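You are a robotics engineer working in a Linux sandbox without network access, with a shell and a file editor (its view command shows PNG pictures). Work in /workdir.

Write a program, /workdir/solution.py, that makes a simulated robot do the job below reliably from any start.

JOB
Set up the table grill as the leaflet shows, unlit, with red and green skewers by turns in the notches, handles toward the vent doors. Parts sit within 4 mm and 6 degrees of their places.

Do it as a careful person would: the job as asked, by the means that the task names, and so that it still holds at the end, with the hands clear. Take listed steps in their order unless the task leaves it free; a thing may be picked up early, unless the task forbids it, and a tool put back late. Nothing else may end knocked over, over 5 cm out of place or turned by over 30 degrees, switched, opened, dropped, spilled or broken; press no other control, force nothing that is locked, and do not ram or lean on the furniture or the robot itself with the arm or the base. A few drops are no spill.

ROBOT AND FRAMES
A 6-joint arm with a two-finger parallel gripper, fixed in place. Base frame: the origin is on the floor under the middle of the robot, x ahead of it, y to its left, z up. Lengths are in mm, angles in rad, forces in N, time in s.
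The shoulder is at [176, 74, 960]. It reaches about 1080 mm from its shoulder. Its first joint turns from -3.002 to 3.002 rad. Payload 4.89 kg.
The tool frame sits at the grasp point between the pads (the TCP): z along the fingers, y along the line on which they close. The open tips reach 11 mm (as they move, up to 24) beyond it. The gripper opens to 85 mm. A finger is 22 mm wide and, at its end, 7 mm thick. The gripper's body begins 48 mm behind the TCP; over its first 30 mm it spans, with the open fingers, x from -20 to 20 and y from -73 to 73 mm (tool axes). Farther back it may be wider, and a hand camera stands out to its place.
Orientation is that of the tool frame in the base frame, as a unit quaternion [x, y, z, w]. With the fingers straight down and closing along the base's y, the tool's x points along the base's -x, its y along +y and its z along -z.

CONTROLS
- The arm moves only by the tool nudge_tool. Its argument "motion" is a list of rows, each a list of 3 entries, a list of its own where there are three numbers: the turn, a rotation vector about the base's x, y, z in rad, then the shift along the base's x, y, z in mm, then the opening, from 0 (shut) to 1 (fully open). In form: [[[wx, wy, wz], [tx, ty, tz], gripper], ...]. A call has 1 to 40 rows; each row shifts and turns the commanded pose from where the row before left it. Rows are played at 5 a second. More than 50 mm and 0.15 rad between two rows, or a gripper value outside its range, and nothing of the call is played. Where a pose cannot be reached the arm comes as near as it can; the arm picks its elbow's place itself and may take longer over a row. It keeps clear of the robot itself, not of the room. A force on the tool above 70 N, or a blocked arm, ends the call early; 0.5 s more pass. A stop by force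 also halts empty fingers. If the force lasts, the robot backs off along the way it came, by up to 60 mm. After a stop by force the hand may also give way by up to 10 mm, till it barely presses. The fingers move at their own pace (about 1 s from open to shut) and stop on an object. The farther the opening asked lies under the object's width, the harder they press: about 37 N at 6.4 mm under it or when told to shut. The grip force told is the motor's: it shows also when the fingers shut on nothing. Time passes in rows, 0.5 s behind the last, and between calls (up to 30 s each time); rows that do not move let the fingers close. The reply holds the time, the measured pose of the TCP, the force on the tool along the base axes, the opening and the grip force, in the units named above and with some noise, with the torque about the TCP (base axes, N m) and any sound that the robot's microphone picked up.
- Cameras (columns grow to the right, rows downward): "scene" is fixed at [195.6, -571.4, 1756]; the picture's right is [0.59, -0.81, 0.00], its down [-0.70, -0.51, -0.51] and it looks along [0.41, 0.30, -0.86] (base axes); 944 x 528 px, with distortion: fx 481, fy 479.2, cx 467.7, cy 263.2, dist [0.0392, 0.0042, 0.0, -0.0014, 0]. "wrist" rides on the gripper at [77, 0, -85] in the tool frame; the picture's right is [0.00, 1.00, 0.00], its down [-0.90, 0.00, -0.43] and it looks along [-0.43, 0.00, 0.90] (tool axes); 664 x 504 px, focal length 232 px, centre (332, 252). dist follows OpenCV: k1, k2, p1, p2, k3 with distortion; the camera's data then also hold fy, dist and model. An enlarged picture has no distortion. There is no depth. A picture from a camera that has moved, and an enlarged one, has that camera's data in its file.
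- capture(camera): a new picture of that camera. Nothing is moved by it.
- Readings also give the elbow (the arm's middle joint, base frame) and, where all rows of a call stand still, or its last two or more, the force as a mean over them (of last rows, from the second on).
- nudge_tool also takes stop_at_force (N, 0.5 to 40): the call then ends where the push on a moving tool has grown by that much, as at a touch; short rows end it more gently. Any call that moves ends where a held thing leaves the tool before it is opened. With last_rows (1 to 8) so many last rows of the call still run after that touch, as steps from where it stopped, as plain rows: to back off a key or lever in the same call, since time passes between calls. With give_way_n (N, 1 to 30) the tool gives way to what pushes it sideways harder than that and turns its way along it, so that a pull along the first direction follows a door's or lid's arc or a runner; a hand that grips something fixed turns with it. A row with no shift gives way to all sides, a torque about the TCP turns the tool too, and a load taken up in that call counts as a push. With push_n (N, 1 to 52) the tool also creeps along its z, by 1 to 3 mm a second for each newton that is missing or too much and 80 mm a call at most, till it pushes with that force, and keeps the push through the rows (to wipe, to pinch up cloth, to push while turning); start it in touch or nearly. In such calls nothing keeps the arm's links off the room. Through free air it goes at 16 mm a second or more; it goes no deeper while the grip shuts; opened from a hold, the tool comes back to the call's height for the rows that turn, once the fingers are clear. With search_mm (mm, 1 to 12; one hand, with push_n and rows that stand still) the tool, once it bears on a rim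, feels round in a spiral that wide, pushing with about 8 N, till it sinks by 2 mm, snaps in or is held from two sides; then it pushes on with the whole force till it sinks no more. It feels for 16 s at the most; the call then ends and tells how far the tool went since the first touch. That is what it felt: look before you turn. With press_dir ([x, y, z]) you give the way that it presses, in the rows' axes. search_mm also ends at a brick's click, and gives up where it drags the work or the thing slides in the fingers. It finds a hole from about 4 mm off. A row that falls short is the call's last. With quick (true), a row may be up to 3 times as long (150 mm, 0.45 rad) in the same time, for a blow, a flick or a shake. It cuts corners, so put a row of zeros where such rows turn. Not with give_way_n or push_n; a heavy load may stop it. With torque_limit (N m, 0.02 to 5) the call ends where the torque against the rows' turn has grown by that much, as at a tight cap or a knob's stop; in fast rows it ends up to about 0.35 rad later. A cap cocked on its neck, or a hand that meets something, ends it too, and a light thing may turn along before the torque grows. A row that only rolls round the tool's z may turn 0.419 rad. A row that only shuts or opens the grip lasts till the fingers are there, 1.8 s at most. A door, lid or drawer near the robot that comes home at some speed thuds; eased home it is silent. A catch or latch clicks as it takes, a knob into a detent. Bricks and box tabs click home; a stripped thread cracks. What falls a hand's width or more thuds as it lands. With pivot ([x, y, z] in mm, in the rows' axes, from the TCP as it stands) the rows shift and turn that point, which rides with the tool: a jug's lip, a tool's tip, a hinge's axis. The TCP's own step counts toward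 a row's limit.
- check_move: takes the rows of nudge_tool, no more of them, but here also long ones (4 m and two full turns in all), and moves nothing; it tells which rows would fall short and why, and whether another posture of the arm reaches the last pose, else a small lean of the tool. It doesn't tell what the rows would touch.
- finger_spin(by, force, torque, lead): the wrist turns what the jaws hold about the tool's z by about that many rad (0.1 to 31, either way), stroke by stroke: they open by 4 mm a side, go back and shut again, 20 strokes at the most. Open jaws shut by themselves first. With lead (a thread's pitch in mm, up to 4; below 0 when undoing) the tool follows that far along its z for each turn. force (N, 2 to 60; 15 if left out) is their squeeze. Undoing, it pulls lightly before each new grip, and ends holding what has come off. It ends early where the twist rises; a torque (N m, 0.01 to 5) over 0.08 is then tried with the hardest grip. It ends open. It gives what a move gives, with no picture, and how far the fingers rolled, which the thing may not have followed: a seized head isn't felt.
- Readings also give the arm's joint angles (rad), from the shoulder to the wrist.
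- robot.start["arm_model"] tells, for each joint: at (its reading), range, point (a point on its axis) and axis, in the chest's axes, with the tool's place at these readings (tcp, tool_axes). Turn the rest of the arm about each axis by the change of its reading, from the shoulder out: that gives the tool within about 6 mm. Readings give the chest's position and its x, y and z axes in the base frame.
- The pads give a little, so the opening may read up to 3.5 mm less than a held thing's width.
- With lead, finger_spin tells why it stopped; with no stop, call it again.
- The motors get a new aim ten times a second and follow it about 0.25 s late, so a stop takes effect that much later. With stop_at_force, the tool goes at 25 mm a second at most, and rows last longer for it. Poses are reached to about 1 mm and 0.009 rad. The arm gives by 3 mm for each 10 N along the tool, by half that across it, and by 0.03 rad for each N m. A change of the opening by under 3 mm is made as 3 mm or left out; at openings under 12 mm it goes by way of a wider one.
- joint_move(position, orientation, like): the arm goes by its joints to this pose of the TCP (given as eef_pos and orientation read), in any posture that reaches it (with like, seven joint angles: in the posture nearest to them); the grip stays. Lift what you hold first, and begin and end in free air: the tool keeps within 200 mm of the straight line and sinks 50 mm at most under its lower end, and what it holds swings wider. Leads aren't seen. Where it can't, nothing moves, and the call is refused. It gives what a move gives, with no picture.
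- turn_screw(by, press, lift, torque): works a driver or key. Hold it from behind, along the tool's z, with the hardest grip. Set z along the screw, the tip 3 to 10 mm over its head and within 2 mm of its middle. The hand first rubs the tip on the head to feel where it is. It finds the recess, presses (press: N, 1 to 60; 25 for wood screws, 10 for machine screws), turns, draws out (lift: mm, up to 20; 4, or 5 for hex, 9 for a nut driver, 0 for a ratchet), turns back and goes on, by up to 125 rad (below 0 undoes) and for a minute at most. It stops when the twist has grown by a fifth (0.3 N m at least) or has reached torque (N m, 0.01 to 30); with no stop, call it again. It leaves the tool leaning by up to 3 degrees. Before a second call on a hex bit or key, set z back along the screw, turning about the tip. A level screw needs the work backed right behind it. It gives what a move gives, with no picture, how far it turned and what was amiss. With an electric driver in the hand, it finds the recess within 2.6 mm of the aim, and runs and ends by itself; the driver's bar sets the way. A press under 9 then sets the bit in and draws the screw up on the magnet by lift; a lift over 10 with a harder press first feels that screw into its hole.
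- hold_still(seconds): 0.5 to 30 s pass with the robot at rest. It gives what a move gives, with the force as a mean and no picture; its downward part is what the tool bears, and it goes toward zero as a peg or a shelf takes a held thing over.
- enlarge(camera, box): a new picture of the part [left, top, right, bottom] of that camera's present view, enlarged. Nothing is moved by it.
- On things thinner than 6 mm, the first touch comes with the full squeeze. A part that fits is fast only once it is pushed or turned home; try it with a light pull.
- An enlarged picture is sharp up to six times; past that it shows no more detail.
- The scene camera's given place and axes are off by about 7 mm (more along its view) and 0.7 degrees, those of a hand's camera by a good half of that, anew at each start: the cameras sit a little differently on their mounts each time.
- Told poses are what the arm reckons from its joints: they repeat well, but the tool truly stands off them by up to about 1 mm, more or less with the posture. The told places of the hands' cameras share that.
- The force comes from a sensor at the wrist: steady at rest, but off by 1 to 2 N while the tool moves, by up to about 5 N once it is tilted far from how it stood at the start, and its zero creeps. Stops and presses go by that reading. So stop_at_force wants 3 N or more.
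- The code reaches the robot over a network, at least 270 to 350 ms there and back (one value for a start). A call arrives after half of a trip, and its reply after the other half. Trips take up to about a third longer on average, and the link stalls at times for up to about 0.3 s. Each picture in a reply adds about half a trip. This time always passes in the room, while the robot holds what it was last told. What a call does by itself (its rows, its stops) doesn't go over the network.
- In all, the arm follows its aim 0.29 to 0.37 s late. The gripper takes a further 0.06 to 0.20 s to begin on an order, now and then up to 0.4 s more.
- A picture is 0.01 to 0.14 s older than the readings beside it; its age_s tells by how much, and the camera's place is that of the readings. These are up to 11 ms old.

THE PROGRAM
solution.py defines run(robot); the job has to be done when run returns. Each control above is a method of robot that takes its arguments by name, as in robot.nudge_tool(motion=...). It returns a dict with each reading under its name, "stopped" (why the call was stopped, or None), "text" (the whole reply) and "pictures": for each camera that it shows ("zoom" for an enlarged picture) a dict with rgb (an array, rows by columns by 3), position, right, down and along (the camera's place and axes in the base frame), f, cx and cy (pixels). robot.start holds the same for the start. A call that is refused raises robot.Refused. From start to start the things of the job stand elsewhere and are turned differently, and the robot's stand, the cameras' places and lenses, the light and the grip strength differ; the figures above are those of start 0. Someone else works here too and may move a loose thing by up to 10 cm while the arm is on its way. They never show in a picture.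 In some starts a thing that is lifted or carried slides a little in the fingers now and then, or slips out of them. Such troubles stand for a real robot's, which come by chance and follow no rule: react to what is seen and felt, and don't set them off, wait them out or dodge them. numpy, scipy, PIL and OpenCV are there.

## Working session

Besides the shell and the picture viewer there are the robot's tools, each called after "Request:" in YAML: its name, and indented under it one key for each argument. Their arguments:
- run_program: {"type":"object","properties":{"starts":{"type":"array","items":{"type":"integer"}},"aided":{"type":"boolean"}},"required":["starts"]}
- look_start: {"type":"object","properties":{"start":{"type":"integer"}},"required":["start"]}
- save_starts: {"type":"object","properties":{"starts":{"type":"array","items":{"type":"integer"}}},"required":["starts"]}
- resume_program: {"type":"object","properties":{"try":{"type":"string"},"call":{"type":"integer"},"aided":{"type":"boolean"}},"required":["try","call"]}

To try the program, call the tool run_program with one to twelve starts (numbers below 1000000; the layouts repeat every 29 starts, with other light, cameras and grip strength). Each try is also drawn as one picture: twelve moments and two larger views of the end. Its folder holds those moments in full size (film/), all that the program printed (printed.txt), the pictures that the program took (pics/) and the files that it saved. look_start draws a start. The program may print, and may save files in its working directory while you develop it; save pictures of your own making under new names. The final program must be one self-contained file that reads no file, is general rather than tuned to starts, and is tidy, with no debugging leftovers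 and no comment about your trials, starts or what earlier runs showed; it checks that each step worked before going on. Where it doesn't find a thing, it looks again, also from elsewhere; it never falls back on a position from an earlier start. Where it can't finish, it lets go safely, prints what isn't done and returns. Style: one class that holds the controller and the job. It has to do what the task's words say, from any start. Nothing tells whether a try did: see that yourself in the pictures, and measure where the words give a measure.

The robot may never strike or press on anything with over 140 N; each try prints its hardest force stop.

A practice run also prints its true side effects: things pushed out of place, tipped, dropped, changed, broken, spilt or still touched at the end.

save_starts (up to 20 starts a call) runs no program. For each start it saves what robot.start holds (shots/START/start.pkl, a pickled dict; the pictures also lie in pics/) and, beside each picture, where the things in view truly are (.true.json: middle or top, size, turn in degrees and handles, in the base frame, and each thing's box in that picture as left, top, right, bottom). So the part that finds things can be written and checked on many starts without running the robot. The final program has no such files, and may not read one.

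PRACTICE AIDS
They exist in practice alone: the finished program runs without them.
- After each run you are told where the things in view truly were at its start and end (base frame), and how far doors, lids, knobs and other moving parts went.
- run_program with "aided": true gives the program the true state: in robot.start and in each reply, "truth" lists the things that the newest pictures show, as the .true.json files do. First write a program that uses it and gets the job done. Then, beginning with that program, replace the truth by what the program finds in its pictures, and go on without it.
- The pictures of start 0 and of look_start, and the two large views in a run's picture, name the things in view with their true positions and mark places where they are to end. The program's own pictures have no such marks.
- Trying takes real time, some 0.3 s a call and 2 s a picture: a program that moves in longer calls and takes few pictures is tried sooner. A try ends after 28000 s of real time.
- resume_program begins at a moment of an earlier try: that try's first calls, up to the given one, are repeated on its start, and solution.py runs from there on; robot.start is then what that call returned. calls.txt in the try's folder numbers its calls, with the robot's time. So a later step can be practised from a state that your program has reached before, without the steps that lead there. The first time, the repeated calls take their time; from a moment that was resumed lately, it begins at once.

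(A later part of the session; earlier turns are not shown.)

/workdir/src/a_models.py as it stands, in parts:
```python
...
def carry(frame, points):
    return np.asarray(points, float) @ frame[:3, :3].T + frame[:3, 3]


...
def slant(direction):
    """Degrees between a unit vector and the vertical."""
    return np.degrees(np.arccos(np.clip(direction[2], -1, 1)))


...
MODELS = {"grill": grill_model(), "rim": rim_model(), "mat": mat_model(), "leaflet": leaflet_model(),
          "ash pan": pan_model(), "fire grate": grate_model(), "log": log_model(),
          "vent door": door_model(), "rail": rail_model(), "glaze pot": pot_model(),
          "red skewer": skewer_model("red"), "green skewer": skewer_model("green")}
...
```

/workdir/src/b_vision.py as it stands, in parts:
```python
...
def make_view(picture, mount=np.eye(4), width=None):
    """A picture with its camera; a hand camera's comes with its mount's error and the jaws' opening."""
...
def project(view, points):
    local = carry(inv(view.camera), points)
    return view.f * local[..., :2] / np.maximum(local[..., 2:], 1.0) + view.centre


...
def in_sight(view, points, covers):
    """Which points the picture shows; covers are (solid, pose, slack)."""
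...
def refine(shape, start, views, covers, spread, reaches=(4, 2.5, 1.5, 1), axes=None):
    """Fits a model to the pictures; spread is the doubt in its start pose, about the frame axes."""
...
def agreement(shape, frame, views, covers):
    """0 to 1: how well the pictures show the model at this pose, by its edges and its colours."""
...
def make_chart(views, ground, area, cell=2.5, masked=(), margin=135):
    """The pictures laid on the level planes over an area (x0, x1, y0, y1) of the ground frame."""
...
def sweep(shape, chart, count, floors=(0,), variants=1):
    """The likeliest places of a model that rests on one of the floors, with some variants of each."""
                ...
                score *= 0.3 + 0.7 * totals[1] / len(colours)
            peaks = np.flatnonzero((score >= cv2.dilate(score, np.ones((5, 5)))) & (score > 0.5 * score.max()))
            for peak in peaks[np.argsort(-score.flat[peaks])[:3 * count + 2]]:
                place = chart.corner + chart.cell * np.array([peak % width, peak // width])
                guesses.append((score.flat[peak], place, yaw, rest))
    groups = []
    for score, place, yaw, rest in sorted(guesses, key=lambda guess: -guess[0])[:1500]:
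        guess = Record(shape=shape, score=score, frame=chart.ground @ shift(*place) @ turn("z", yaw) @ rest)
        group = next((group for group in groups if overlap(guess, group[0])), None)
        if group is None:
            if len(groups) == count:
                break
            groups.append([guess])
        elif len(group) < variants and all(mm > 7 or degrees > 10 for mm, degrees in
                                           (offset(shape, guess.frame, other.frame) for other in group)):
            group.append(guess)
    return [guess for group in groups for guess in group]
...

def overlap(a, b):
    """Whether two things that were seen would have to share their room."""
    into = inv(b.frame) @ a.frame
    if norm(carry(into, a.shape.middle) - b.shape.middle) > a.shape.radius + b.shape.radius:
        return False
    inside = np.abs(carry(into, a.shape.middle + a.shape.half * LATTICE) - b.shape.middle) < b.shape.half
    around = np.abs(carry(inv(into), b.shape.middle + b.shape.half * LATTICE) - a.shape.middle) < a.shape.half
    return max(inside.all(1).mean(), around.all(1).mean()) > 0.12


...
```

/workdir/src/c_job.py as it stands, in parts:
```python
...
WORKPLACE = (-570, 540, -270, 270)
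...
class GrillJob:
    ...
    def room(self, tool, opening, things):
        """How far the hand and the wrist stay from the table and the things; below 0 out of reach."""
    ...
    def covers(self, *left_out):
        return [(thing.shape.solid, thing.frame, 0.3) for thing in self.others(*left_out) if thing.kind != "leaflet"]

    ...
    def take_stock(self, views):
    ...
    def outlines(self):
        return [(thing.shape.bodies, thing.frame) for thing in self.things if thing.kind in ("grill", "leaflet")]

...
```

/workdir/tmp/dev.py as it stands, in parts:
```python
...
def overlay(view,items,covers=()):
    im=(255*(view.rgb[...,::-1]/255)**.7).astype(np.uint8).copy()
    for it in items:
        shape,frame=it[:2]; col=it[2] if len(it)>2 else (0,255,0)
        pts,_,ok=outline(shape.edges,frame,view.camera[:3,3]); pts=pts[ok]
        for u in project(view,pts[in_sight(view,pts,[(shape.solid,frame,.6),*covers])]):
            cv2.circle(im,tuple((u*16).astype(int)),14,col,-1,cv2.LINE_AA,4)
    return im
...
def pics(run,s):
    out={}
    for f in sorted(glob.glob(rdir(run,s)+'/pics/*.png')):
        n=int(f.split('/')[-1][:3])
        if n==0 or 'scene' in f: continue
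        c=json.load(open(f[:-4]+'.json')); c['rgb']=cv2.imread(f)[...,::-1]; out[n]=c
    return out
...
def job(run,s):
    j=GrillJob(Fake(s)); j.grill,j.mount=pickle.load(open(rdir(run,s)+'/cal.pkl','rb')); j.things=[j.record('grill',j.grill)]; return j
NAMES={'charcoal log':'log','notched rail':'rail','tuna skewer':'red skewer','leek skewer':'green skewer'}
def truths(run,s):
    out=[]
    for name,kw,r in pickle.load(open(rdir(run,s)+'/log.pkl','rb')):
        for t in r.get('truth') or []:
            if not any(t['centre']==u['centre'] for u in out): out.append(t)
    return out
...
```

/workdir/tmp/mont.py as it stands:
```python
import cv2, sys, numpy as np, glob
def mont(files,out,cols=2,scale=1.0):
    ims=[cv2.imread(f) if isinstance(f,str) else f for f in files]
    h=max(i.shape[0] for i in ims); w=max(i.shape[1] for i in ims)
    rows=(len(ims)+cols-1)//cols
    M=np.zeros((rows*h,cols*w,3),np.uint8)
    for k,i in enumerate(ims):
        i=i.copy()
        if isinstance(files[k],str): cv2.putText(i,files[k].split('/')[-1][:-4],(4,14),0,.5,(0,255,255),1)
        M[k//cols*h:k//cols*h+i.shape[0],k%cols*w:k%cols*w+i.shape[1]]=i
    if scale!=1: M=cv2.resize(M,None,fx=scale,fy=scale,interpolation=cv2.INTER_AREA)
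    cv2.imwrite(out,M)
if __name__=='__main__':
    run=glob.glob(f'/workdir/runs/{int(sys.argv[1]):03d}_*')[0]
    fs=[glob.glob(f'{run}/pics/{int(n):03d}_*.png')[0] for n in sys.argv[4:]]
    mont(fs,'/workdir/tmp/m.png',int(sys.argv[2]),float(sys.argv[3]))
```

```bash
cd /workdir; cat src/c_job.py; cat src/dev_base.py; cat tmp/dev.py; cat tmp/t7.py; cat tmp/e1.py
```

```text
# ---------------------------------------------------------------- the job

CRUISE = RIM + 42
WORKPLACE = (-570, 540, -270, 270)
SEEN = 0.3


class GrillJob:
    """Controls the arm and works through the leaflet. A setback raises RuntimeError and the step starts anew."""

    def __init__(self, robot):
        self.robot = robot
        start = robot.start
        self.shoulder = np.array(start["chest position"], float) + start["arm_model"]["point"][0]
        self.lens = make_view(start["pictures"]["wrist"])
        self.mount, self.biases = np.eye(4), [np.zeros(3)]
        self.opening = FULL_OPENING
        self.grill = self.held = None
        self.things = []
        self.note(start)

    # ------------------------------------------------------------ moving

    def note(self, reply):
        self.reading = np.array(reply["eef_pos"], float)
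        self.tool = pose(Rotation.from_quat(reply["orientation"]).as_matrix(),
                         self.reading + np.mean(self.biases, axis=0))
        self.width, self.force = reply["gripper_width"], np.array(reply["contact_force"])
        return reply.get("stopped")

    def rows(self, start, path, pace):
        """Rows along a path of poses, pace mm long at the most."""
        rows = []
        for a, b in zip([start, *path], path):
            turned, moved = spin(a, b), b[:3, 3] - a[:3, 3]
            count = int(max(norm(turned) / 0.14, norm(moved) / pace)) + 1
            rows += [[(turned / count).tolist(), (moved / count).tolist(), self.opening / FULL_OPENING]] * count
        return rows

    def play(self, rows, **options):
        """Plays rows; tells why they were stopped, if they were."""
        for first in range(0, len(rows), 40):
            stopped = self.note(self.robot.nudge_tool(motion=rows[first:first + 40], **options))
            if self.held and self.width < self.held.width - 5:
                self.lose_hold()
            if stopped:
                return stopped
        return None

    def move(self, *path, pace=45.0):
        stopped = self.play(self.rows(self.tool, [*path, path[-1]], pace))
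        if stopped or apart(self.tool, path[-1])[0] > 8:
            raise RuntimeError(f"the arm didn't get there ({stopped})")

    def set_jaws(self, opening):
        self.opening = float(np.clip(opening, 0, FULL_OPENING))
        self.play(self.rows(self.tool, [self.tool] * 2, 1))

    def settle(self, goal, tolerance, point=(0, 0, 0)):
        """Moves to a pose near by, until a point of the tool frame is that close to its place."""
        for _ in range(5):
            miss = carry(goal, point) - carry(self.tool, point)
            if norm(miss[:2]) < tolerance and abs(miss[2]) < 1.5 and apart(goal, self.tool)[1] < 0.6 * tolerance:
                return
            self.move(goal, pace=20)

    def lower(self, *legs, force=6.0, **options):
        """Goes straight down by legs of (mm, mm a row) until it touches; tells whether it did."""
        rows = [row for depth, pace in legs if depth > 0
                for row in self.rows(self.tool, [raised(self.tool, -depth)], pace)]
        return bool(self.play(rows, stop_at_force=force, **options))

    def route(self, start, goal, grip=None):
        """Poses that lead over everything from start to goal, or None; grip holds the thing that is carried."""
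        hand = hand_model(round(grip.width if grip else FULL_OPENING))
        loads = [(hand, np.eye(4))] + ([(grip.thing.shape, grip.frame)] if grip else [])
        corners = np.vstack([carry(frame, body.corners) for body, frame in loads])
        tall = [thing for thing in self.things if thing.kind == "leaflet"]
        floor = -np.inf if self.grill is None else self.grill[2, 3] + CRUISE
        for extra, way in itertools.product((0, 70), crossings(start, goal)):
            way = [raised(p, max(0, floor + extra - carry(p, corners)[:, 2].min())) for p in way]
            if all(posture(p, self.shoulder) for p in way[1:]) and \
                    all(self.gap(body, p @ frame, tall) > 12 for p in way[1::2] for body, frame in loads):
                return way
        return None

    def travel(self, goal):
        """Goes up, across and down to a pose."""
        legs = [self.route(self.tool, goal, self.held)]
        if legs[0] is None and self.grill is not None:
            hub = self.grill @ shift(0, -60, CRUISE + 90) @ turn("z", 90) @ DOWN
            legs = [self.route(self.tool, hub, self.held), self.route(hub, goal, self.held)]
        if None in legs:
            raise RuntimeError("no way leads there")
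        way = [p for leg in legs for p in leg]
        gentle = self.held is not None and self.held.thing.kind == "glaze pot"
        self.move(way[0], *way, way[-1], goal, pace=20 if gentle else 42)

    # ------------------------------------------------------------ room to move

    def gap(self, body, frame, things):
        """The least distance between a body at this pose and the things; beyond 15 mm it is not exact."""
        least = 15.0
        for thing in things:
            into = inv(thing.frame) @ frame
            if (np.abs(into[:3, 3] - thing.shape.middle) < thing.shape.half + 230).all():
                points = carry(into, body.skin)
                near = points[(np.abs(points - thing.shape.middle) < thing.shape.half + 15).all(1)]
                if len(near):
                    least = min(least, depths(thing.shape.solid, near).min(),
                                depths(body.solid, carry(inv(into), thing.shape.skin)).min())
        return least

    def room(self, tool, opening, things):
        """How far the hand and the wrist stay from the table and the things; below 0 out of reach."""
        arm = posture(tool, self.shoulder)
        if arm is None:
            return -1.0
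        hand, table = hand_model(round(opening)), self.grill[2, 3] - MAT_THICKNESS
        wrist = min([arm.joints[:, 2].min() - table] + [
            depths(thing.shape.solid, carry(inv(thing.frame), arm.joints)).min() for thing in things])
        return min(wrist - WRIST_RADIUS - 10, carry(tool, hand.corners)[:, 2].min() - table, self.gap(hand, tool, things))

    def others(self, *left_out):
        return [thing for thing in self.things if not any(thing is other for other in left_out)]

    # ------------------------------------------------------------ looking

    def photo(self, points):
        """A picture of the hand camera, enlarged to these points."""
        size = np.array(self.lens.rgb.shape[1::-1], float)
        self.lens.camera = self.tool @ CAMERA @ self.mount
        pixels = np.clip(project(self.lens, points), 0, size)
        half = size / 2 * np.clip(((np.ptp(pixels, axis=0) + 24) / size).max(), 0.2, 1)
        middle = np.clip((pixels.min(0) + pixels.max(0)) / 2, half, size - half)
        if half[0] > 0.45 * size[0]:
            picture = self.robot.capture(camera="wrist")["pictures"]["wrist"]
        else:
            box = np.r_[middle - half, middle + half].round().astype(int).tolist()
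            picture = self.robot.enlarge(camera="wrist", box=box)["pictures"]["zoom"]
        view = make_view(picture, self.mount, self.width)
        self.biases = [*self.biases[-7:], view.tool[:3, 3] - self.reading]
        self.tool = view.tool.copy()
        return view

    def look(self, target, radius, distance, side=0, zenith=15):
        """Looks at a place from the robot's side, or so many degrees round from it."""
        toward = heading(self.shoulder - target)
        choices = itertools.product((0, -15, 15, -30, 30, -60, 60), (0, 12, -12, 24, 36), (1, 0.85, 1.2))
        for round_by, more, scale in sorted(choices, key=lambda c: abs(c[0]) / 3 + abs(c[1]) + 60 * abs(c[2] - 1)):
            eye = shift(*target) @ turn("z", toward + side + round_by) @ turn("y", zenith + more) @ shift(z=distance * scale)
            tool = eye @ turn("z", -90) @ turn("x", 180) @ inv(CAMERA)
            if posture(raised(tool, 10), self.shoulder) and (self.grill is None or self.room(tool, FULL_OPENING, self.things) > 14):
                self.opening = FULL_OPENING
                self.travel(tool)
                return self.photo(carry(eye, block(-radius, radius, -radius, radius, 0, 0) - distance * scale * UP))
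        raise RuntimeError("found no place to look from")

    def covers(self, *left_out):
        return [(thing.shape.solid, thing.frame, 0.3) for thing in self.others(*left_out) if thing.kind != "leaflet"]

    def find_grill(self):
        """Finds the grill from afar, then fits it and the hand camera's mount from near by."""
        picture = self.robot.start["pictures"]["scene"]
        for attempt in range(4):
            views = [make_view(picture)]
            chart = make_chart(views, np.eye(4), (0, 1100, -1000, 1000), 6)
            guess = sweep(MODELS["rim"], chart, attempt // 2 + 1, (710, 750, 790))[-1].frame
            target = np.r_[guess[:2, 3], 860]
            views += [self.look(target, 260, 400, side, 20) for side in (-35, 35)]
            chart = make_chart(views[1:], shift(*target[:2]), (-120, 120, -120, 120), 4, margin=160)
            grill = sweep(MODELS["rim"], chart, 1, range(674, 830, 8))[0].frame
            grill = refine(MODELS["rim"], grill, views[1:], [], (9, 9, 9, 1e-3, 1e-3, 5), (9, 6, 4, 3))
            front = heading(-grill[:3, 1]) - heading(self.shoulder - grill[:3, 3])
            front = (front + 180) % 360 - 180
            for side, zenith, distance in ((75, 25, 300), (0, 55, 270), (-75, 25, 300), (0, 0, 300)):
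                views.append(self.look(carry(grill, (0, 0, 80)), 150, distance, front + side, zenith))
            grill, mount = calibrate(views[1:], grill, self.mount, (9, 9, 7, 5, 4, 3, 2, 1.5, 1, 1))
            if agreement(MODELS["grill"], grill, views[3:], []) > 0.5:
                self.grill, self.mount = grill, mount
                self.things = [self.record("grill", grill)]
                return
            self.look(carry(turn("z", (-45, 45)[attempt % 2]), target), 260, 400)
            picture = self.robot.capture(camera="scene")["pictures"]["scene"]
        raise RuntimeError("didn't find the grill")

    def record(self, kind, frame):
        return Record(kind=kind, shape=MODELS[kind], frame=frame, step=None, sure=False, score=1.0)

    def survey(self, side=0):
        """Looks the whole workplace over and finds what is not yet in its seat."""
        views = [self.look(carry(self.grill, (x, -10, 0)), 290, 430, side, zenith)
                 for x, zenith in ((380, 4), (170, 22), (-40, 4), (-250, 22), (-400, 10))]
        self.take_stock(views)

    def take_stock(self, views):
        self.things = [thing for thing in self.things if thing.step or thing.kind not in GRIPS]
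        if len(self.things) == 1:
            chart = make_chart(views, self.grill, (-450, 450, -100, 420), 6, self.outlines(), 480)
            for kind in ("mat", "leaflet"):
                frame = sweep(MODELS[kind], chart, 1)[0].frame
                frame = refine(MODELS[kind], frame, views, self.covers(), (9, 9, 0.1, 0.01, 0.01, 3), (12, 8, 5, 3, 2))
                self.things.append(self.record(kind, frame))
        wanted = {kind: sum(s.kind == kind for s in STEPS) - sum(t.kind == kind for t in self.things) for kind in GRIPS}
        self.things += self.detect(make_chart(views, self.grill, WORKPLACE, 2.5, self.outlines()), wanted)

    def outlines(self):
        return [(thing.shape.bodies, thing.frame) for thing in self.things if thing.kind in ("grill", "leaflet")]

    def detect(self, chart, wanted, floors=(0, -MAT_THICKNESS)):
        """Up to so many things of each kind that the chart shows besides the known ones, the surest first."""
        guesses, covers = [], self.covers()
        for kind, count in wanted.items():
            shape = MODELS[kind]
            for guess in sweep(shape, chart, count + 1, floors, 3 + len(shape.rests)) if count else ():
                frame = refine(shape, guess.frame, chart.views, covers, (4, 4, 5, 8, 8, 6), (5, 3, 2, 1.5, 1))
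                thing = self.record(kind, frame)
                thing.score = guess.score ** 0.25 * agreement(shape, frame, chart.views, covers) ** 0.75
                guesses.append(thing)
        found = []
        for thing in sorted(guesses, key=lambda guess: -guess.score):
            rivals = [other for other in self.things + found if other.kind in GRIPS]
            if thing.score > SEEN and sum(other.kind == thing.kind for other in found) < wanted[thing.kind] \
                    and not any(overlap(thing, other) for other in rivals):
                found.append(thing)
        self.guesses = guesses
        return found


def run(robot):
    GrillJob(robot).work()


# ======== DEV
import pickle, time, json, traceback
np.set_printoptions(suppress=True,precision=2,linewidth=200)
def six(T): return np.r_[T[:3,3],np.degrees(spin(np.eye(4),T))].round(2)
class Spy:
    def __init__(s,robot):
        s.robot=robot; s.start=robot.start; s.Refused=robot.Refused; s.n=0; s.truth=robot.start.get('truth'); s.last=robot.start; s.log=[]
    def __getattr__(s,name):
        f=getattr(s.robot,name)
        def call(**kw):
            r=f(**kw); s.n+=1
            if r.get('truth'): s.truth=r['truth']
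            if 'eef_pos' in r: s.last=r
            s.log.append((name,kw,{k:v for k,v in r.items() if k!='pictures'}))
            if r.get('stopped'): print('    [%d] stopped:'%s.n,r['stopped'],r.get('contact_force'),r.get('ft_torque'))
            for l in r['text'].split('\n'):
                if 'sound' in l.lower() or 'heard' in l.lower(): print('    [%d]'%s.n,l)
            return r
        return call
    def save(s): pickle.dump(s.log,open('log.pkl','wb'))
import sys, glob, json, pickle, time
exec(open('/workdir/src/a_models.py').read()); exec(open('/workdir/src/b_vision.py').read())
from mont import mont
np.set_printoptions(suppress=True,precision=2,linewidth=170)
def pic(run,n):
    f=glob.glob(f'/workdir/runs/{run:03d}_*/pics/{n:03d}_*.png')[0]
    c=json.load(open(f[:-4]+'.json')); c['rgb']=cv2.imread(f)[...,::-1]; return c
def overlay(view,items,covers=()):
    im=(255*(view.rgb[...,::-1]/255)**.7).astype(np.uint8).copy()
    for it in items:
        shape,frame=it[:2]; col=it[2] if len(it)>2 else (0,255,0)
        pts,_,ok=outline(shape.edges,frame,view.camera[:3,3]); pts=pts[ok]
        for u in project(view,pts[in_sight(view,pts,[(shape.solid,frame,.6),*covers])]):
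            cv2.circle(im,tuple((u*16).astype(int)),14,col,-1,cv2.LINE_AA,4)
    return im
def true_grill(s):
    g=json.load(open(f'/workdir/shots/{s}/pics/000_scene.true.json'))['things'][0]
    return shift(*g['centre'][:2],748)@turn('z',g['yaw'])@shift(0,-25,0)
def six(T): return np.r_[T[:3,3],np.degrees(spin(np.eye(4),T))].round(2)
def rdir(run,s): return f'/workdir/runs/{run:03d}_start{s}'
def pics(run,s):
    out={}
    for f in sorted(glob.glob(rdir(run,s)+'/pics/*.png')):
        n=int(f.split('/')[-1][:3])
        if n==0 or 'scene' in f: continue
        c=json.load(open(f[:-4]+'.json')); c['rgb']=cv2.imread(f)[...,::-1]; out[n]=c
    return out
def sheet(run,s,ns,cols=3,scale=1.0,out='/workdir/tmp/m.png'):
    mont([glob.glob(rdir(run,s)+f'/pics/{n:03d}_*.png')[0] for n in ns],out,cols,scale)
exec(open('/workdir/src/c_job.py').read())
class Fake:
    def __init__(s,n): s.start=pickle.load(open(f'/workdir/shots/{n%29}/start.pkl','rb'))
def job(run,s):
    j=GrillJob(Fake(s)); j.grill,j.mount=pickle.load(open(rdir(run,s)+'/cal.pkl','rb')); j.things=[j.record('grill',j.grill)]; return j
NAMES={'charcoal log':'log','notched rail':'rail','tuna skewer':'red skewer','leek skewer':'green skewer'}
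def truths(run,s):
    out=[]
    for name,kw,r in pickle.load(open(rdir(run,s)+'/log.pkl','rb')):
        for t in r.get('truth') or []:
            if not any(t['centre']==u['centre'] for u in out): out.append(t)
    return out
def versus(thing,T):
    c=carry(thing.frame,thing.shape.middle)
    ts=[t for t in T if NAMES.get(t['name'],t['name'])==thing.kind]
    if not ts: return None
    t=min(ts,key=lambda t:norm(c-t['centre'])); return c-t['centre'],slant(thing.frame[:3,2])-t['tilt']%(90 if thing.kind=='log' else 999)
exec(open('dev.py').read())
ims=[]
for s in map(int,sys.argv[1:]):
    j=job(8,s); P=pics(8,s); ns=sorted(P); T=truths(8,s)
    vs=[make_view(P[n],j.mount,85) for n in ns[6:11]]
    t=time.time(); j.take_stock(vs); print('==',s,round(time.time()-t,1),len(j.things))
    for th in j.things[1:3]: print('  ',th.kind,six(inv(j.grill)@th.frame),round(agreement(th.shape,th.frame,vs,j.covers(th)),2))
    out=[]
    for th in sorted(j.things[3:],key=lambda t:t.kind):
        v=versus(th,T); out.append(f"{th.kind[:5]} {th.score:.2f} "+('?' if v is None else f"{norm(v[0]):.0f}/{v[1]:.0f}"))
    print('  ',' | '.join(out))
    false={}
    for g in j.guesses:
        if not any(overlap(g,o) for o in j.things[3:]): false[g.kind]=max(false.get(g.kind,0),round(float(g.score),2))
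    print('   false',false)
    ims+=[overlay(vs[k],[(t.shape,t.frame) for t in j.things[1:]]) for k in (4,)]
mont(ims,'m.png',3)
def run(robot):
    robot=Spy(robot); j=GrillJob(robot); t=time.time()
    try:
        j.find_grill()
        g=[t for t in robot.start['truth'] if t['name']=='table grill'][0]
        G=shift(*g['centre'][:2],748)@turn('z',g['yaw'])@shift(0,-25,0)
        print('grill',six(inv(G)@j.grill),'mount',six(j.mount),'bias',np.mean(j.biases,0),robot.n,robot.last['clock'],time.time()-t)
        pickle.dump((j.grill,j.mount),open('cal.pkl','wb'))
        j.survey()
        print(robot.n,robot.last['clock'],time.time()-t)
        print(robot.check_move(motion=[[[0,0,0],[-20,0,0],1],[[0,0,0],[-1400,0,0],1]]))
        print(robot.check_move(motion=[[[0,0,0],[-20,0,0],1]])["text"])
        for d in [t for t in robot.start['truth'] if t['name']=='vent door']:
            for side in (-40,40): j.look(np.array(d['centre']),70,230,side,25)
        print(robot.n,robot.last['clock'],time.time()-t)
    except Exception: traceback.print_exc()
    robot.save()
```

```bash
cd /workdir; cd tmp; python3 t7.py 0 4 10 2>&1 | tail -30
```

```text
== 0 15.5 17
   mat [ -1.67 -19.98  -0.27  -0.     0.    -0.04] 0.56
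   leaflet [-61.14 225.9   -7.92  -0.     0.     6.02] 0.69
   ash p 0.80 3/1 | fire  0.85 1/1 | glaze 0.35 6/13 | green 0.67 47/4 | green 0.67 2/2 | green 0.64 1/2 | log 0.72 2/1 | log 0.71 2/1 | rail 0.78 2/2 | rail 0.78 2/1 | red s 0.65 2/3 | red s 0.61 3/2 | red s 0.60 48/4 | vent  0.71 7/0
   false {'vent door': 0.21, 'glaze pot': 0.18}
== 4 14.7 19
   mat [ -0.49 -19.6   -0.36  -0.     0.     0.01] 0.59
   leaflet [  36.92 -184.75   -7.99   -0.     -0.      0.03] 0.39
   ash p 0.85 3/0 | fire  0.83 2/1 | glaze 0.40 2/2 | green 0.75 48/3 | green 0.74 1/2 | green 0.73 1/1 | log 0.80 1/1 | log 0.77 2/0 | log 0.59 458/7 | rail 0.35 445/22 | rail 0.34 383/22 | red s 0.69 48/3 | red s 0.53 43/3 | red s 0.50 42/0 | vent  0.67 3/-1 | vent  0.32 636/-70
   false {'vent door': 0.19, 'rail': 0.3}
== 10 13.9 17
   mat [ -0.12 -19.92  -0.32  -0.     0.     0.04] 0.55
   leaflet [-226.84 -184.52   -8.01    0.      0.     -0.23] 0.19
   ash p 0.73 2/0 | fire  0.68 0/1 | green 0.81 2/2 | green 0.75 47/4 | green 0.73 1/1 | log 0.79 2/1 | log 0.75 1/0 | log 0.70 2/0 | log 0.45 523/17 | rail 0.79 1/1 | rail 0.79 1/1 | red s 0.72 1/1 | red s 0.70 2/2 | red s 0.67 47/1
   false {'vent door': 0.15, 'rail': 0.38, 'glaze pot': 0.16}
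```

View /workdir/start0/pics/000_scene.png

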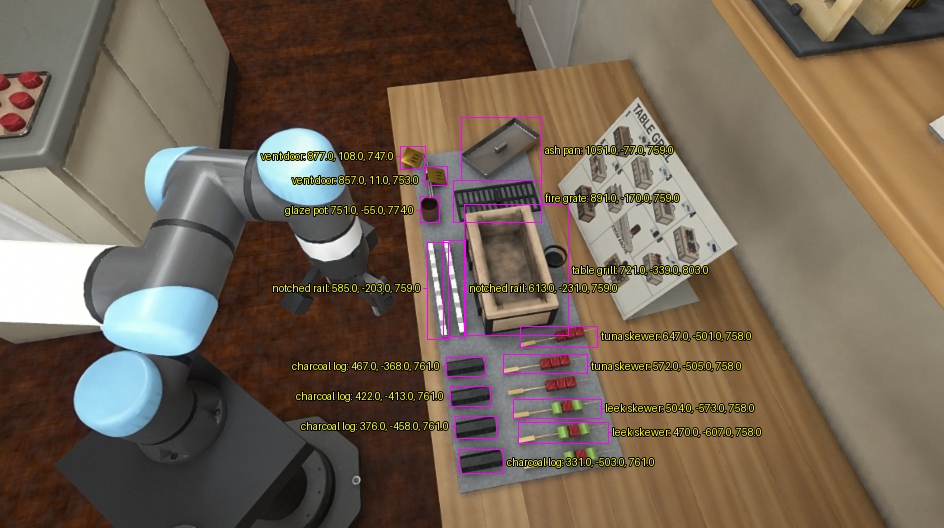

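```bash
cd /workdir/tmp; python3 - <<'E'
import re
s=open('../src/b_vision.py').read()
s=s.replace('''        group = next((group for group in groups if overlap(guess, group[0])), None)''','''        group = next((group for group in groups if overlap(guess, group[0], 14)), None)''')
s=s.replace('''def overlap(a, b):
    """Whether two things that were seen would have to share their room."""''','''def overlap(a, b, margin=0.0):
    """Whether two things that were seen would have to share their room."""''')
s=s.replace('''a.shape.radius + b.shape.radius:''','''a.shape.radius + b.shape.radius + margin:''')
s=s.replace('''- b.shape.middle) < b.shape.half''','''- b.shape.middle) < b.shape.half + margin''').replace('''- a.shape.middle) < a.shape.half''','''- a.shape.middle) < a.shape.half + margin''')
open('../src/b_vision.py','w').write(s)
s=open('../src/c_job.py').read()
s=s.replace('''            chart = make_chart(views, self.grill, (-450, 450, -100, 420), 6, self.outlines(), 480)
            for kind in ("mat", "leaflet"):
''','''            for kind, area in (("mat", (-120, 120, -120, 120)), ("leaflet", (-450, 450, 170, 450))):
                chart = make_chart(views, self.grill, area, 6, self.outlines(), 480)
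''').replace("count + 1, floors","count + 2, floors")
open('../src/c_job.py','w').write(s)
E
python3 t7.py 0 2 4 6 7 10 16 18 2>&1 | tail -50
```

```text
== 0 14.2 18
   mat [ -1.67 -19.98  -0.27  -0.     0.    -0.04] 0.56
   leaflet [-61.14 225.9   -7.92  -0.     0.     6.02] 0.69
   ash p 0.80 3/1 | fire  0.85 1/1 | glaze 0.35 6/13 | green 0.67 47/4 | green 0.67 2/2 | green 0.64 1/2 | log 0.72 2/1 | log 0.71 2/1 | log 0.71 2/0 | rail 0.78 2/2 | rail 0.78 2/1 | red s 0.65 2/3 | red s 0.61 3/2 | red s 0.60 48/4 | vent  0.71 7/0
   false {'vent door': 0.25, 'glaze pot': 0.18}
== 2 13.8 19
   mat [  0.03 -20.15  -0.32  -0.     0.     0.06] 0.59
   leaflet [-65.92 198.85  -7.86  -0.    -0.     2.3 ] 0.6
   ash p 0.71 3/-2 | fire  0.88 3/1 | glaze 0.39 5/3 | green 0.76 3/2 | green 0.71 48/5 | green 0.69 2/1 | log 0.76 2/1 | log 0.73 3/2 | log 0.68 3/1 | log 0.65 3/1 | rail 0.81 3/2 | rail 0.79 2/0 | red s 0.65 2/1 | red s 0.65 3/3 | red s 0.61 48/1 | vent  0.41 2/3
   false {'vent door': 0.23, 'rail': 0.34, 'glaze pot': 0.21}
== 4 14.8 19
   mat [ -0.5  -19.6   -0.36  -0.     0.     0.01] 0.58
   leaflet [149.01 186.59  -7.9   -0.     0.    -5.91] 0.66
   ash p 0.85 3/0 | fire  0.86 3/1 | glaze 0.40 2/2 | green 0.75 48/3 | green 0.74 1/2 | green 0.73 1/1 | log 0.80 1/1 | log 0.79 1/0 | log 0.77 2/0 | log 0.68 1/0 | rail 0.84 2/1 | rail 0.83 2/1 | red s 0.74 2/1 | red s 0.72 1/1 | red s 0.69 48/3 | vent  0.67 3/-1
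   false {'vent door': 0.29, 'rail': 0.42}
== 6 14.3 18
   mat [ -0.36 -19.77  -0.28  -0.     0.    -0.01] 0.53
   leaflet [-100.41  239.42   -7.87   -0.     -0.     -4.12] 0.64
   ash p 0.84 1/0 | fire  0.85 1/2 | glaze 0.36 6/9 | green 0.82 2/1 | green 0.76 49/3 | green 0.75 1/1 | log 0.80 1/2 | log 0.77 1/0 | log 0.74 1/0 | rail 0.87 1/0 | rail 0.87 1/1 | red s 0.75 2/2 | red s 0.73 2/2 | red s 0.70 48/1 | vent  0.81 2/2
   false {'fire grate': 0.14, 'vent door': 0.17, 'rail': 0.28, 'glaze pot': 0.11}
== 7 13.3 20
   mat [ -0.37 -20.06  -0.25  -0.     0.    -0.08] 0.64
   leaflet [ 39.8  231.37  -7.93  -0.    -0.    -5.65] 0.7
   ash p 0.82 2/1 | fire  0.78 2/1 | glaze 0.48 1/-1 | green 0.72 1/1 | green 0.70 1/1 | green 0.68 69/3 | log 0.79 2/0 | log 0.78 2/0 | log 0.78 2/0 | log 0.76 2/1 | rail 0.86 2/1 | rail 0.85 2/2 | red s 0.75 2/1 | red s 0.69 51/1 | red s 0.69 2/1 | vent  0.73 2/1 | vent  0.71 1/-1
   false {'fire grate': 0.09, 'vent door': 0.21}
== 10 13.7 19
   mat [ -0.13 -19.93  -0.32  -0.     0.     0.04] 0.56
   leaflet [-127.22  250.18   -7.89   -0.     -0.     -2.61] 0.64
   ash p 0.80 2/0 | fire  0.87 1/0 | glaze 0.34 2/2 | green 0.81 2/2 | green 0.75 47/4 | green 0.73 1/1 | log 0.79 2/1 | log 0.75 1/0 | log 0.70 2/0 | log 0.44 523/17 | rail 0.87 1/1 | rail 0.85 1/1 | red s 0.72 1/1 | red s 0.70 2/2 | red s 0.67 47/1 | vent  0.50 2/2
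   false {'ash pan': 0.39, 'fire grate': 0.03, 'vent door': 0.15, 'glaze pot': 0.17}
== 16 13.3 20
   mat [  0.09 -19.98  -0.32  -0.     0.     0.03] 0.58
   leaflet [140.28 240.82  -7.91  -0.     0.    -1.99] 0.58
   ash p 0.86 3/0 | fire  0.86 1/0 | glaze 0.39 6/12 | green 0.78 2/2 | green 0.75 49/4 | green 0.71 1/1 | log 0.81 2/1 | log 0.77 2/0 | log 0.75 1/0 | log 0.69 2/0 | rail 0.86 1/1 | rail 0.85 1/1 | red s 0.72 2/2 | red s 0.72 1/1 | red s 0.71 48/2 | vent  0.41 1/2 | vent  0.33 202/-42
   false {'vent door': 0.19, 'rail': 0.51, 'glaze pot': 0.24}
== 18 12.9 19
   mat [ -0.37 -19.78  -0.32  -0.     0.01  -0.08] 0.72
   leaflet [ 94.26 242.22  -7.95  -0.     0.     3.73] 0.74
   ash p 0.74 0/1 | fire  0.89 0/1 | glaze 0.40 4/1 | green 0.68 3/5 | green 0.68 2/2 | green 0.67 49/6 | log 0.75 1/2 | log 0.73 2/0 | log 0.68 2/0 | rail 0.83 2/2 | rail 0.80 2/3 | red s 0.67 2/1 | red s 0.65 3/3 | red s 0.64 48/2 | vent  0.73 2/-1 | vent  0.71 1/2
   false {'fire grate': 0.29}
```

```bash
cd /workdir/tmp; cat > t8.py <<'E'
exec(open('dev.py').read())
ims=[]
for s in map(int,sys.argv[1:]):
    j=job(8,s); P=pics(8,s); ns=sorted(P); T=truths(8,s)
    vs=[make_view(P[n],j.mount,85) for n in ns[6:11]]
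    j.take_stock(vs)
    for t in T:
        if t['name'] in('vent door','charcoal log','glaze pot'):
            c=np.array(t['centre'])
            if t['name']=='glaze pot' or not any(norm(carry(th.frame,th.shape.middle)-c)<10 for th in j.things):
                print(s,t['name'],carry(inv(j.grill),c).round(),t['tilt'],[int(in_sight(v,c[None],[])[0]) for v in vs])
    ims+=[overlay(vs[k],[(t.shape,t.frame) for t in j.things[1:]]) for k in (0,1,4)]
mont(ims,'m.png',3)
E
python3 t8.py 0 6 16
```

```text
0 glaze pot [-223. -155.   25.] 0 [0, 0, 1, 1, 1]
0 charcoal log [ 200. -135.   12.] 90 [1, 1, 1, 0, 0]
0 vent door [-344. -127.    4.] 61 [0, 0, 1, 1, 1]
6 glaze pot [-194. -174.   25.] 0 [0, 0, 1, 1, 0]
6 charcoal log [ 264. -136.   12.] 90 [1, 1, 1, 0, 0]
6 vent door [-250. -161.    4.] 62 [0, 0, 1, 1, 1]
16 glaze pot [-208. -178.   25.] 0 [0, 0, 1, 1, 0]
16 vent door [-430. -190.    1.] 52 [0, 0, 0, 1, 1]
```

View /workdir/tmp/m.png

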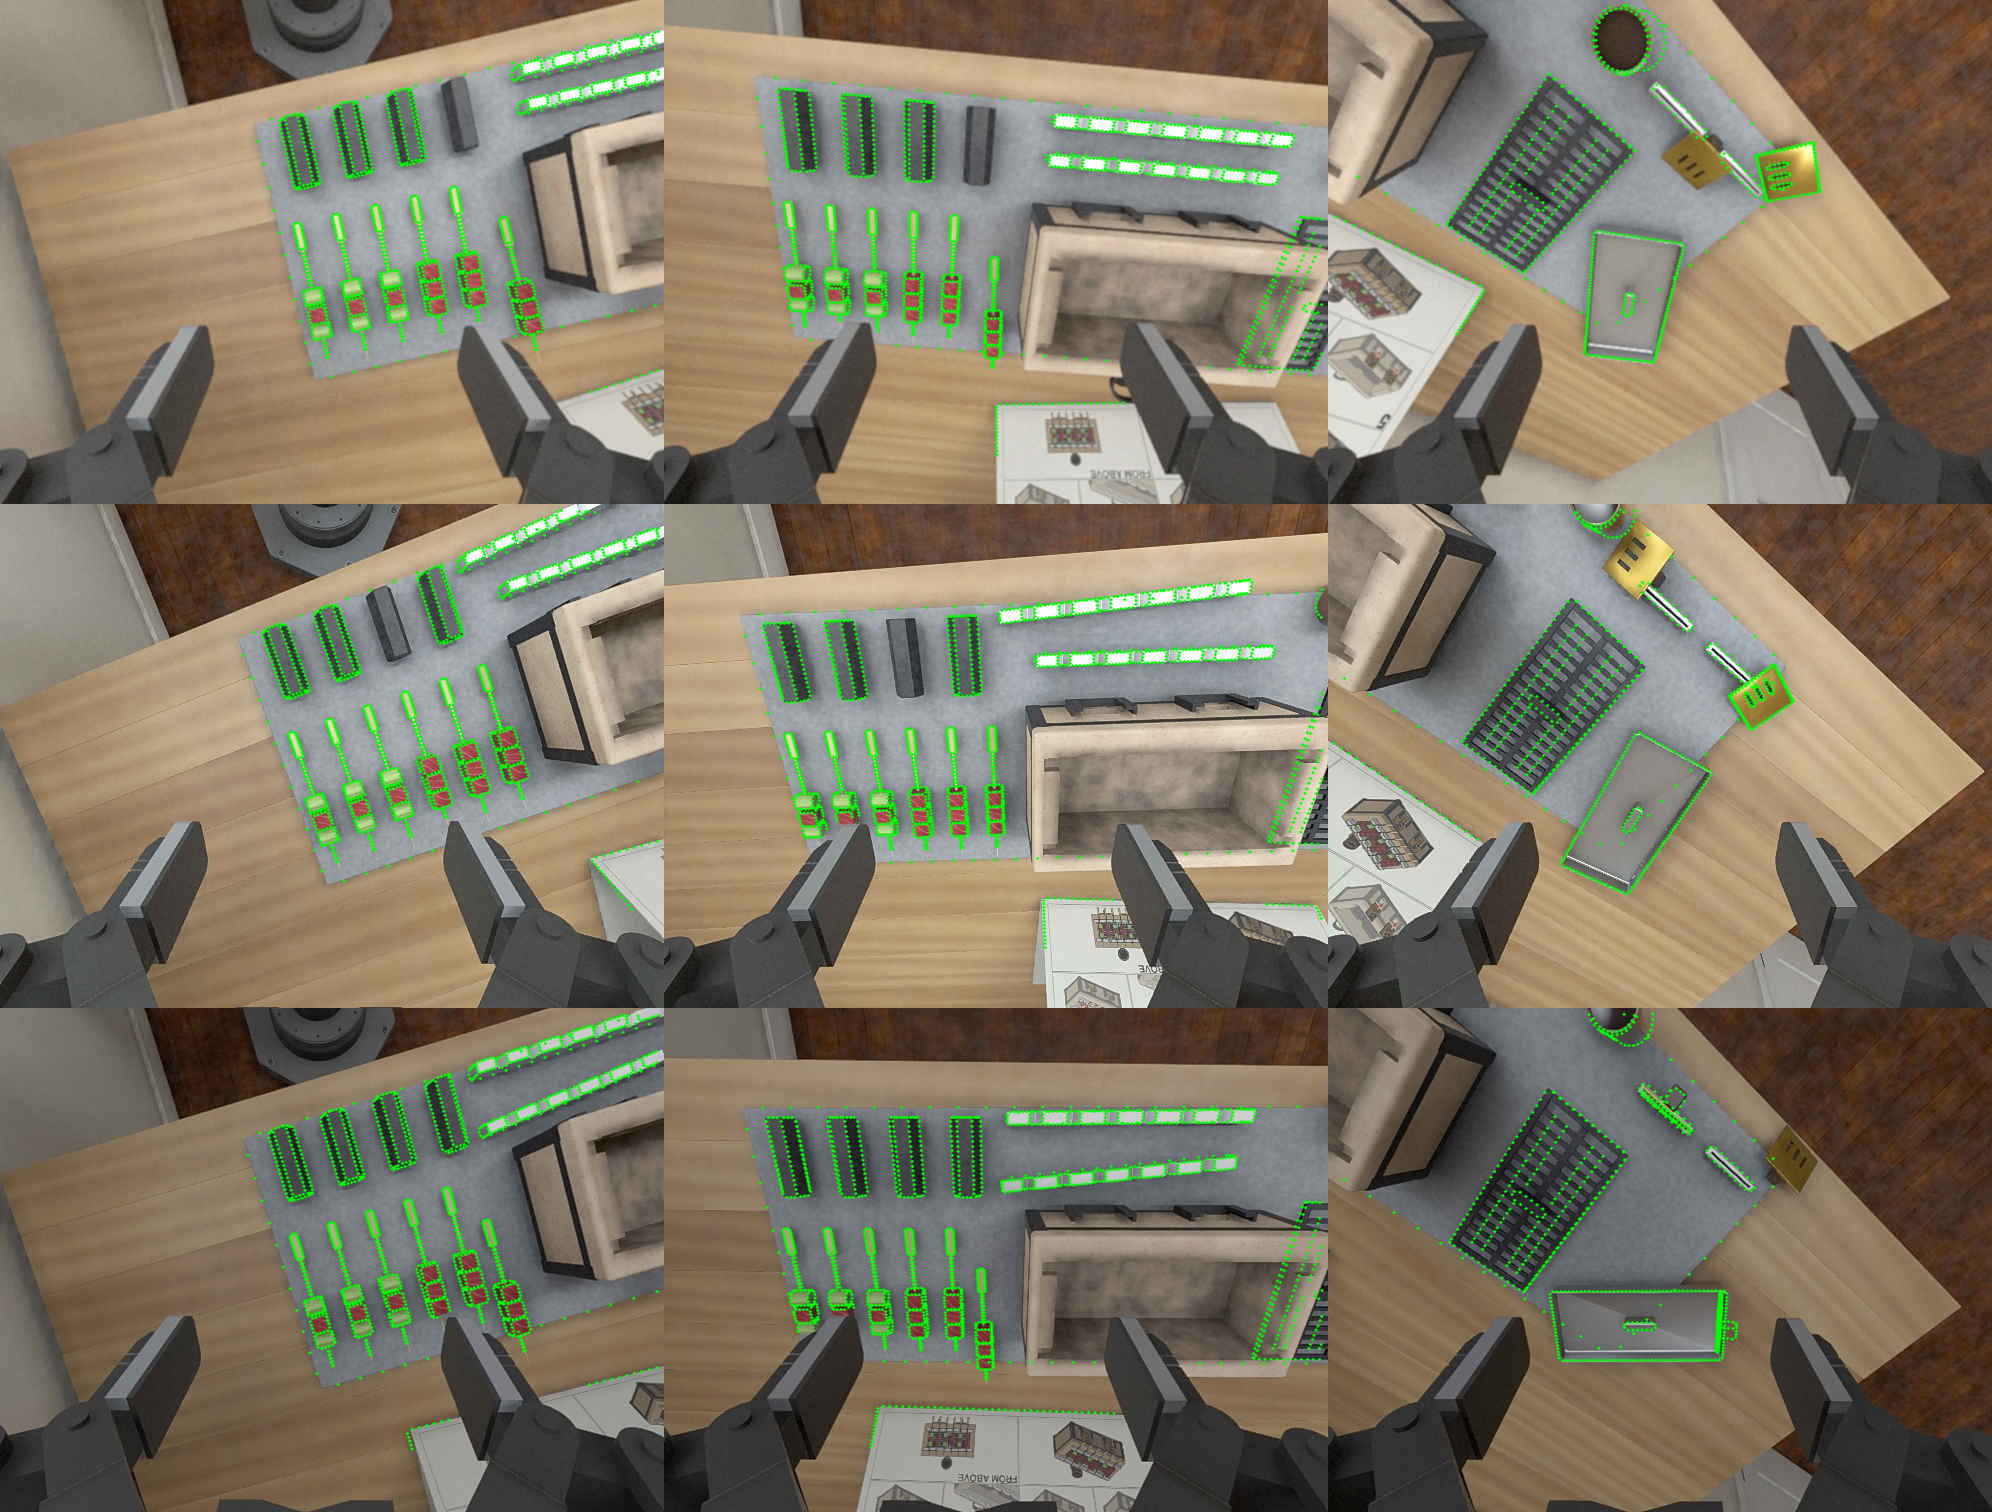

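```bash
cd /workdir/tmp; cat > t9.py <<'E'
exec(open('dev.py').read())
for s in map(int,sys.argv[2:]):
    j=job(8,s); P=pics(8,s); ns=sorted(P); T=truths(8,s)
    vs=[make_view(P[n],j.mount,85) for n in ns[6:11]]
    chart=make_chart(vs,j.grill,WORKPLACE,2.5,j.outlines())
    kind=sys.argv[1]; shape=MODELS[kind]
    print(s,[ (carry(inv(j.grill),t['centre']).round(),t['tilt']) for t in T if NAMES.get(t['name'],t['name'])==kind])
    for g in sweep(shape,chart,6,(0,-8),2):
        f=refine(shape,g.frame,vs,j.covers(),(4,4,5,8,8,6),(5,3,2,1.5,1))
        L=inv(j.grill)@g.frame; M=inv(j.grill)@f
        print('  ',round(g.score,2),carry(L,shape.middle).round(),round(slant(L[:3,2])),'->',carry(M,shape.middle).round(),round(slant(M[:3,2])),round(agreement(shape,f,vs,j.covers()),2))
E
python3 t9.py log 0;  python3 t9.py "vent door" 0 6 16
```

```text
0 [(array([ 200., -135.,   12.]), 90), (array([ 263., -135.,   12.]), 90), (array([ 328., -135.,   12.]), 90), (array([ 391., -135.,   12.]), 90)]
   0.85 [ 390. -135.   13.] 0 -> [ 391. -135.   14.] 1 0.68
   0.79 [ 393. -135.    5.] 0 -> [ 391. -135.   11.] 6 0.51
   0.81 [-240.   35.   13.] 0 -> [-243.   44.   -1.] 6 0.43
   0.8 [-242.   55.    5.] 0 -> [-243.   59.   -2.] 9 0.42
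   0.77 [ 328. -135.   13.] 0 -> [ 327. -135.   14.] 1 0.69
   0.69 [ 330. -135.    5.] 0 -> [ 327. -135.   14.] 1 0.69
   0.77 [-237.  115.    5.] 0 -> [-239.  119.    0.] 9 0.37
   0.72 [-237.   85.    5.] 0 -> [-238.   83.   11.] 5 0.33
   0.74 [ 263. -135.   13.] 0 -> [ 263. -135.   14.] 0 0.69
   0.67 [-235.  -10.   13.] 0 -> [-232.  -12.   19.] 3 0.22
   0.66 [-237.   -5.    5.] 0 -> [-239.   -4.    2.] 4 0.28
0 [(array([-427., -181.,   -2.]), 73), (array([-344., -127.,    4.]), 61)]
   0.84 [-420. -180.   11.] 90 -> [-423. -181.    4.] 73 0.67
   0.83 [-425. -180.    3.] 90 -> [-423. -181.    3.] 74 0.67
   0.78 [-165.  235.   19.] 0 -> [-166.  233.   18.] 6 0.17
   0.77 [-170.  222.   27.] 0 -> [-168.  228.   23.] 2 0.17
   0.75 [ 498. -210.   27.] 0 -> [ 499. -212.   25.] 7 0.05
   0.73 [ 505. -248.   19.] 0 -> [ 502. -250.   19.] 8 0.11
   0.74 [ 45. 265.  19.] 0 -> [ 44. 264.  18.] 1 0.15
   0.73 [ 38. 237.  27.] 0 -> [ 37. 240.  25.] 9 0.17
   0.73 [ 503. -265.   27.] 0 -> [ 502. -264.   25.] 4 0.07
   0.73 [ 505. -270.   19.] 0 -> [ 505. -269.   18.] 5 0.07
   0.72 [-185.  197.   27.] 0 -> [-185.  198.   28.] 8 0.05
6 [(array([-433., -143.,    8.]), 103), (array([-250., -161.,    4.]), 62)]
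   0.92 [-435. -143.    9.] 103 -> [-434. -142.    9.] 105 0.78
   0.91 [-438. -143.    1.] 103 -> [-434. -142.    8.] 104 0.77
   0.83 [-200.  268.   19.] 0 -> [-200.  265.   20.] 0 0.25
   0.82 [-210.  262.   27.] 0 -> [-210.  261.   29.] 2 0.25
   0.81 [ -3. 245.  19.] 0 -> [ -2. 245.  18.] 2 0.26
   0.79 [  7. 245.  19.] 0 -> [  8. 242.  21.] 1 0.26
   0.79 [-208.  230.   27.] 0 -> [-205.  230.   26.] 2 0.05
   0.73 [-457.  -20.   19.] 0 -> [-466.  -14.    8.] 9 0.1
   0.73 [-452.  -23.   27.] 0 -> [-455.  -21.   29.] 3 0.06
   0.73 [-412.  158.   19.] 0 -> [-412.  157.   18.] 5 0.13
16 [(array([-430., -190.,    1.]), 52), (array([-295., -155.,   26.]), 1)]
   0.83 [210. 250.  19.] 0 -> [208. 252.  20.] 3 0.2
   0.81 [210. 230.  27.] 0 -> [209. 228.  24.] 5 0.11
   0.8 [367.  52.  19.] 0 -> [369.  50.  17.] 4 0.16
   0.75 [365.  50.  27.] 0 -> [365.  54.  27.] 3 0.16
   0.76 [-295. -152.   27.] 0 -> [-295. -154.   26.] 2 0.31
   0.76 [ 25. 270.  19.] 0 -> [ 25. 268.  19.] 4 0.19
   0.73 [ 32. 268.  19.] 0 -> [ 33. 267.  17.] 8 0.17
   0.76 [ 500. -232.   27.] 0 -> [ 499. -231.   27.] 2 0.06
   0.75 [ 503. -238.   19.] 0 -> [ 502. -238.   19.] 5 0.06
   0.74 [-508.   -7.   27.] 0 -> [-511.  -10.   28.] 12 0.24
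   0.73 [-490.  -28.   27.] 0 -> [-496.  -29.   31.] 17 0.15
```

```bash
cd /workdir/tmp; cat > t10.py <<'E'
exec(open('dev.py').read())
ims=[]
for s in (0,2,4,6,7,10,16,18):
    j=job(8,s); P=pics(8,s); ns=sorted(P); T=truths(8,s)
    t=[t for t in T if t['name']=='glaze pot'][0]
    for n in (ns[8],ns[9],ns[3]):
        v=make_view(P[n],j.mount,85); u=project(v,np.array([t['centre']],float))[0].round().astype(int)
        im=cv2.copyMakeBorder(v.rgb[...,::-1],400,400,400,400,cv2.BORDER_CONSTANT); u=np.clip(u+400,50,[1000,850])
        ims.append(cv2.resize(im[u[1]-45:u[1]+45,u[0]-45:u[0]+45],None,fx=2.5,fy=2.5,interpolation=cv2.INTER_CUBIC))
mont(ims,'m.png',6)
E
python3 t10.py
```

```text
(no output)
```

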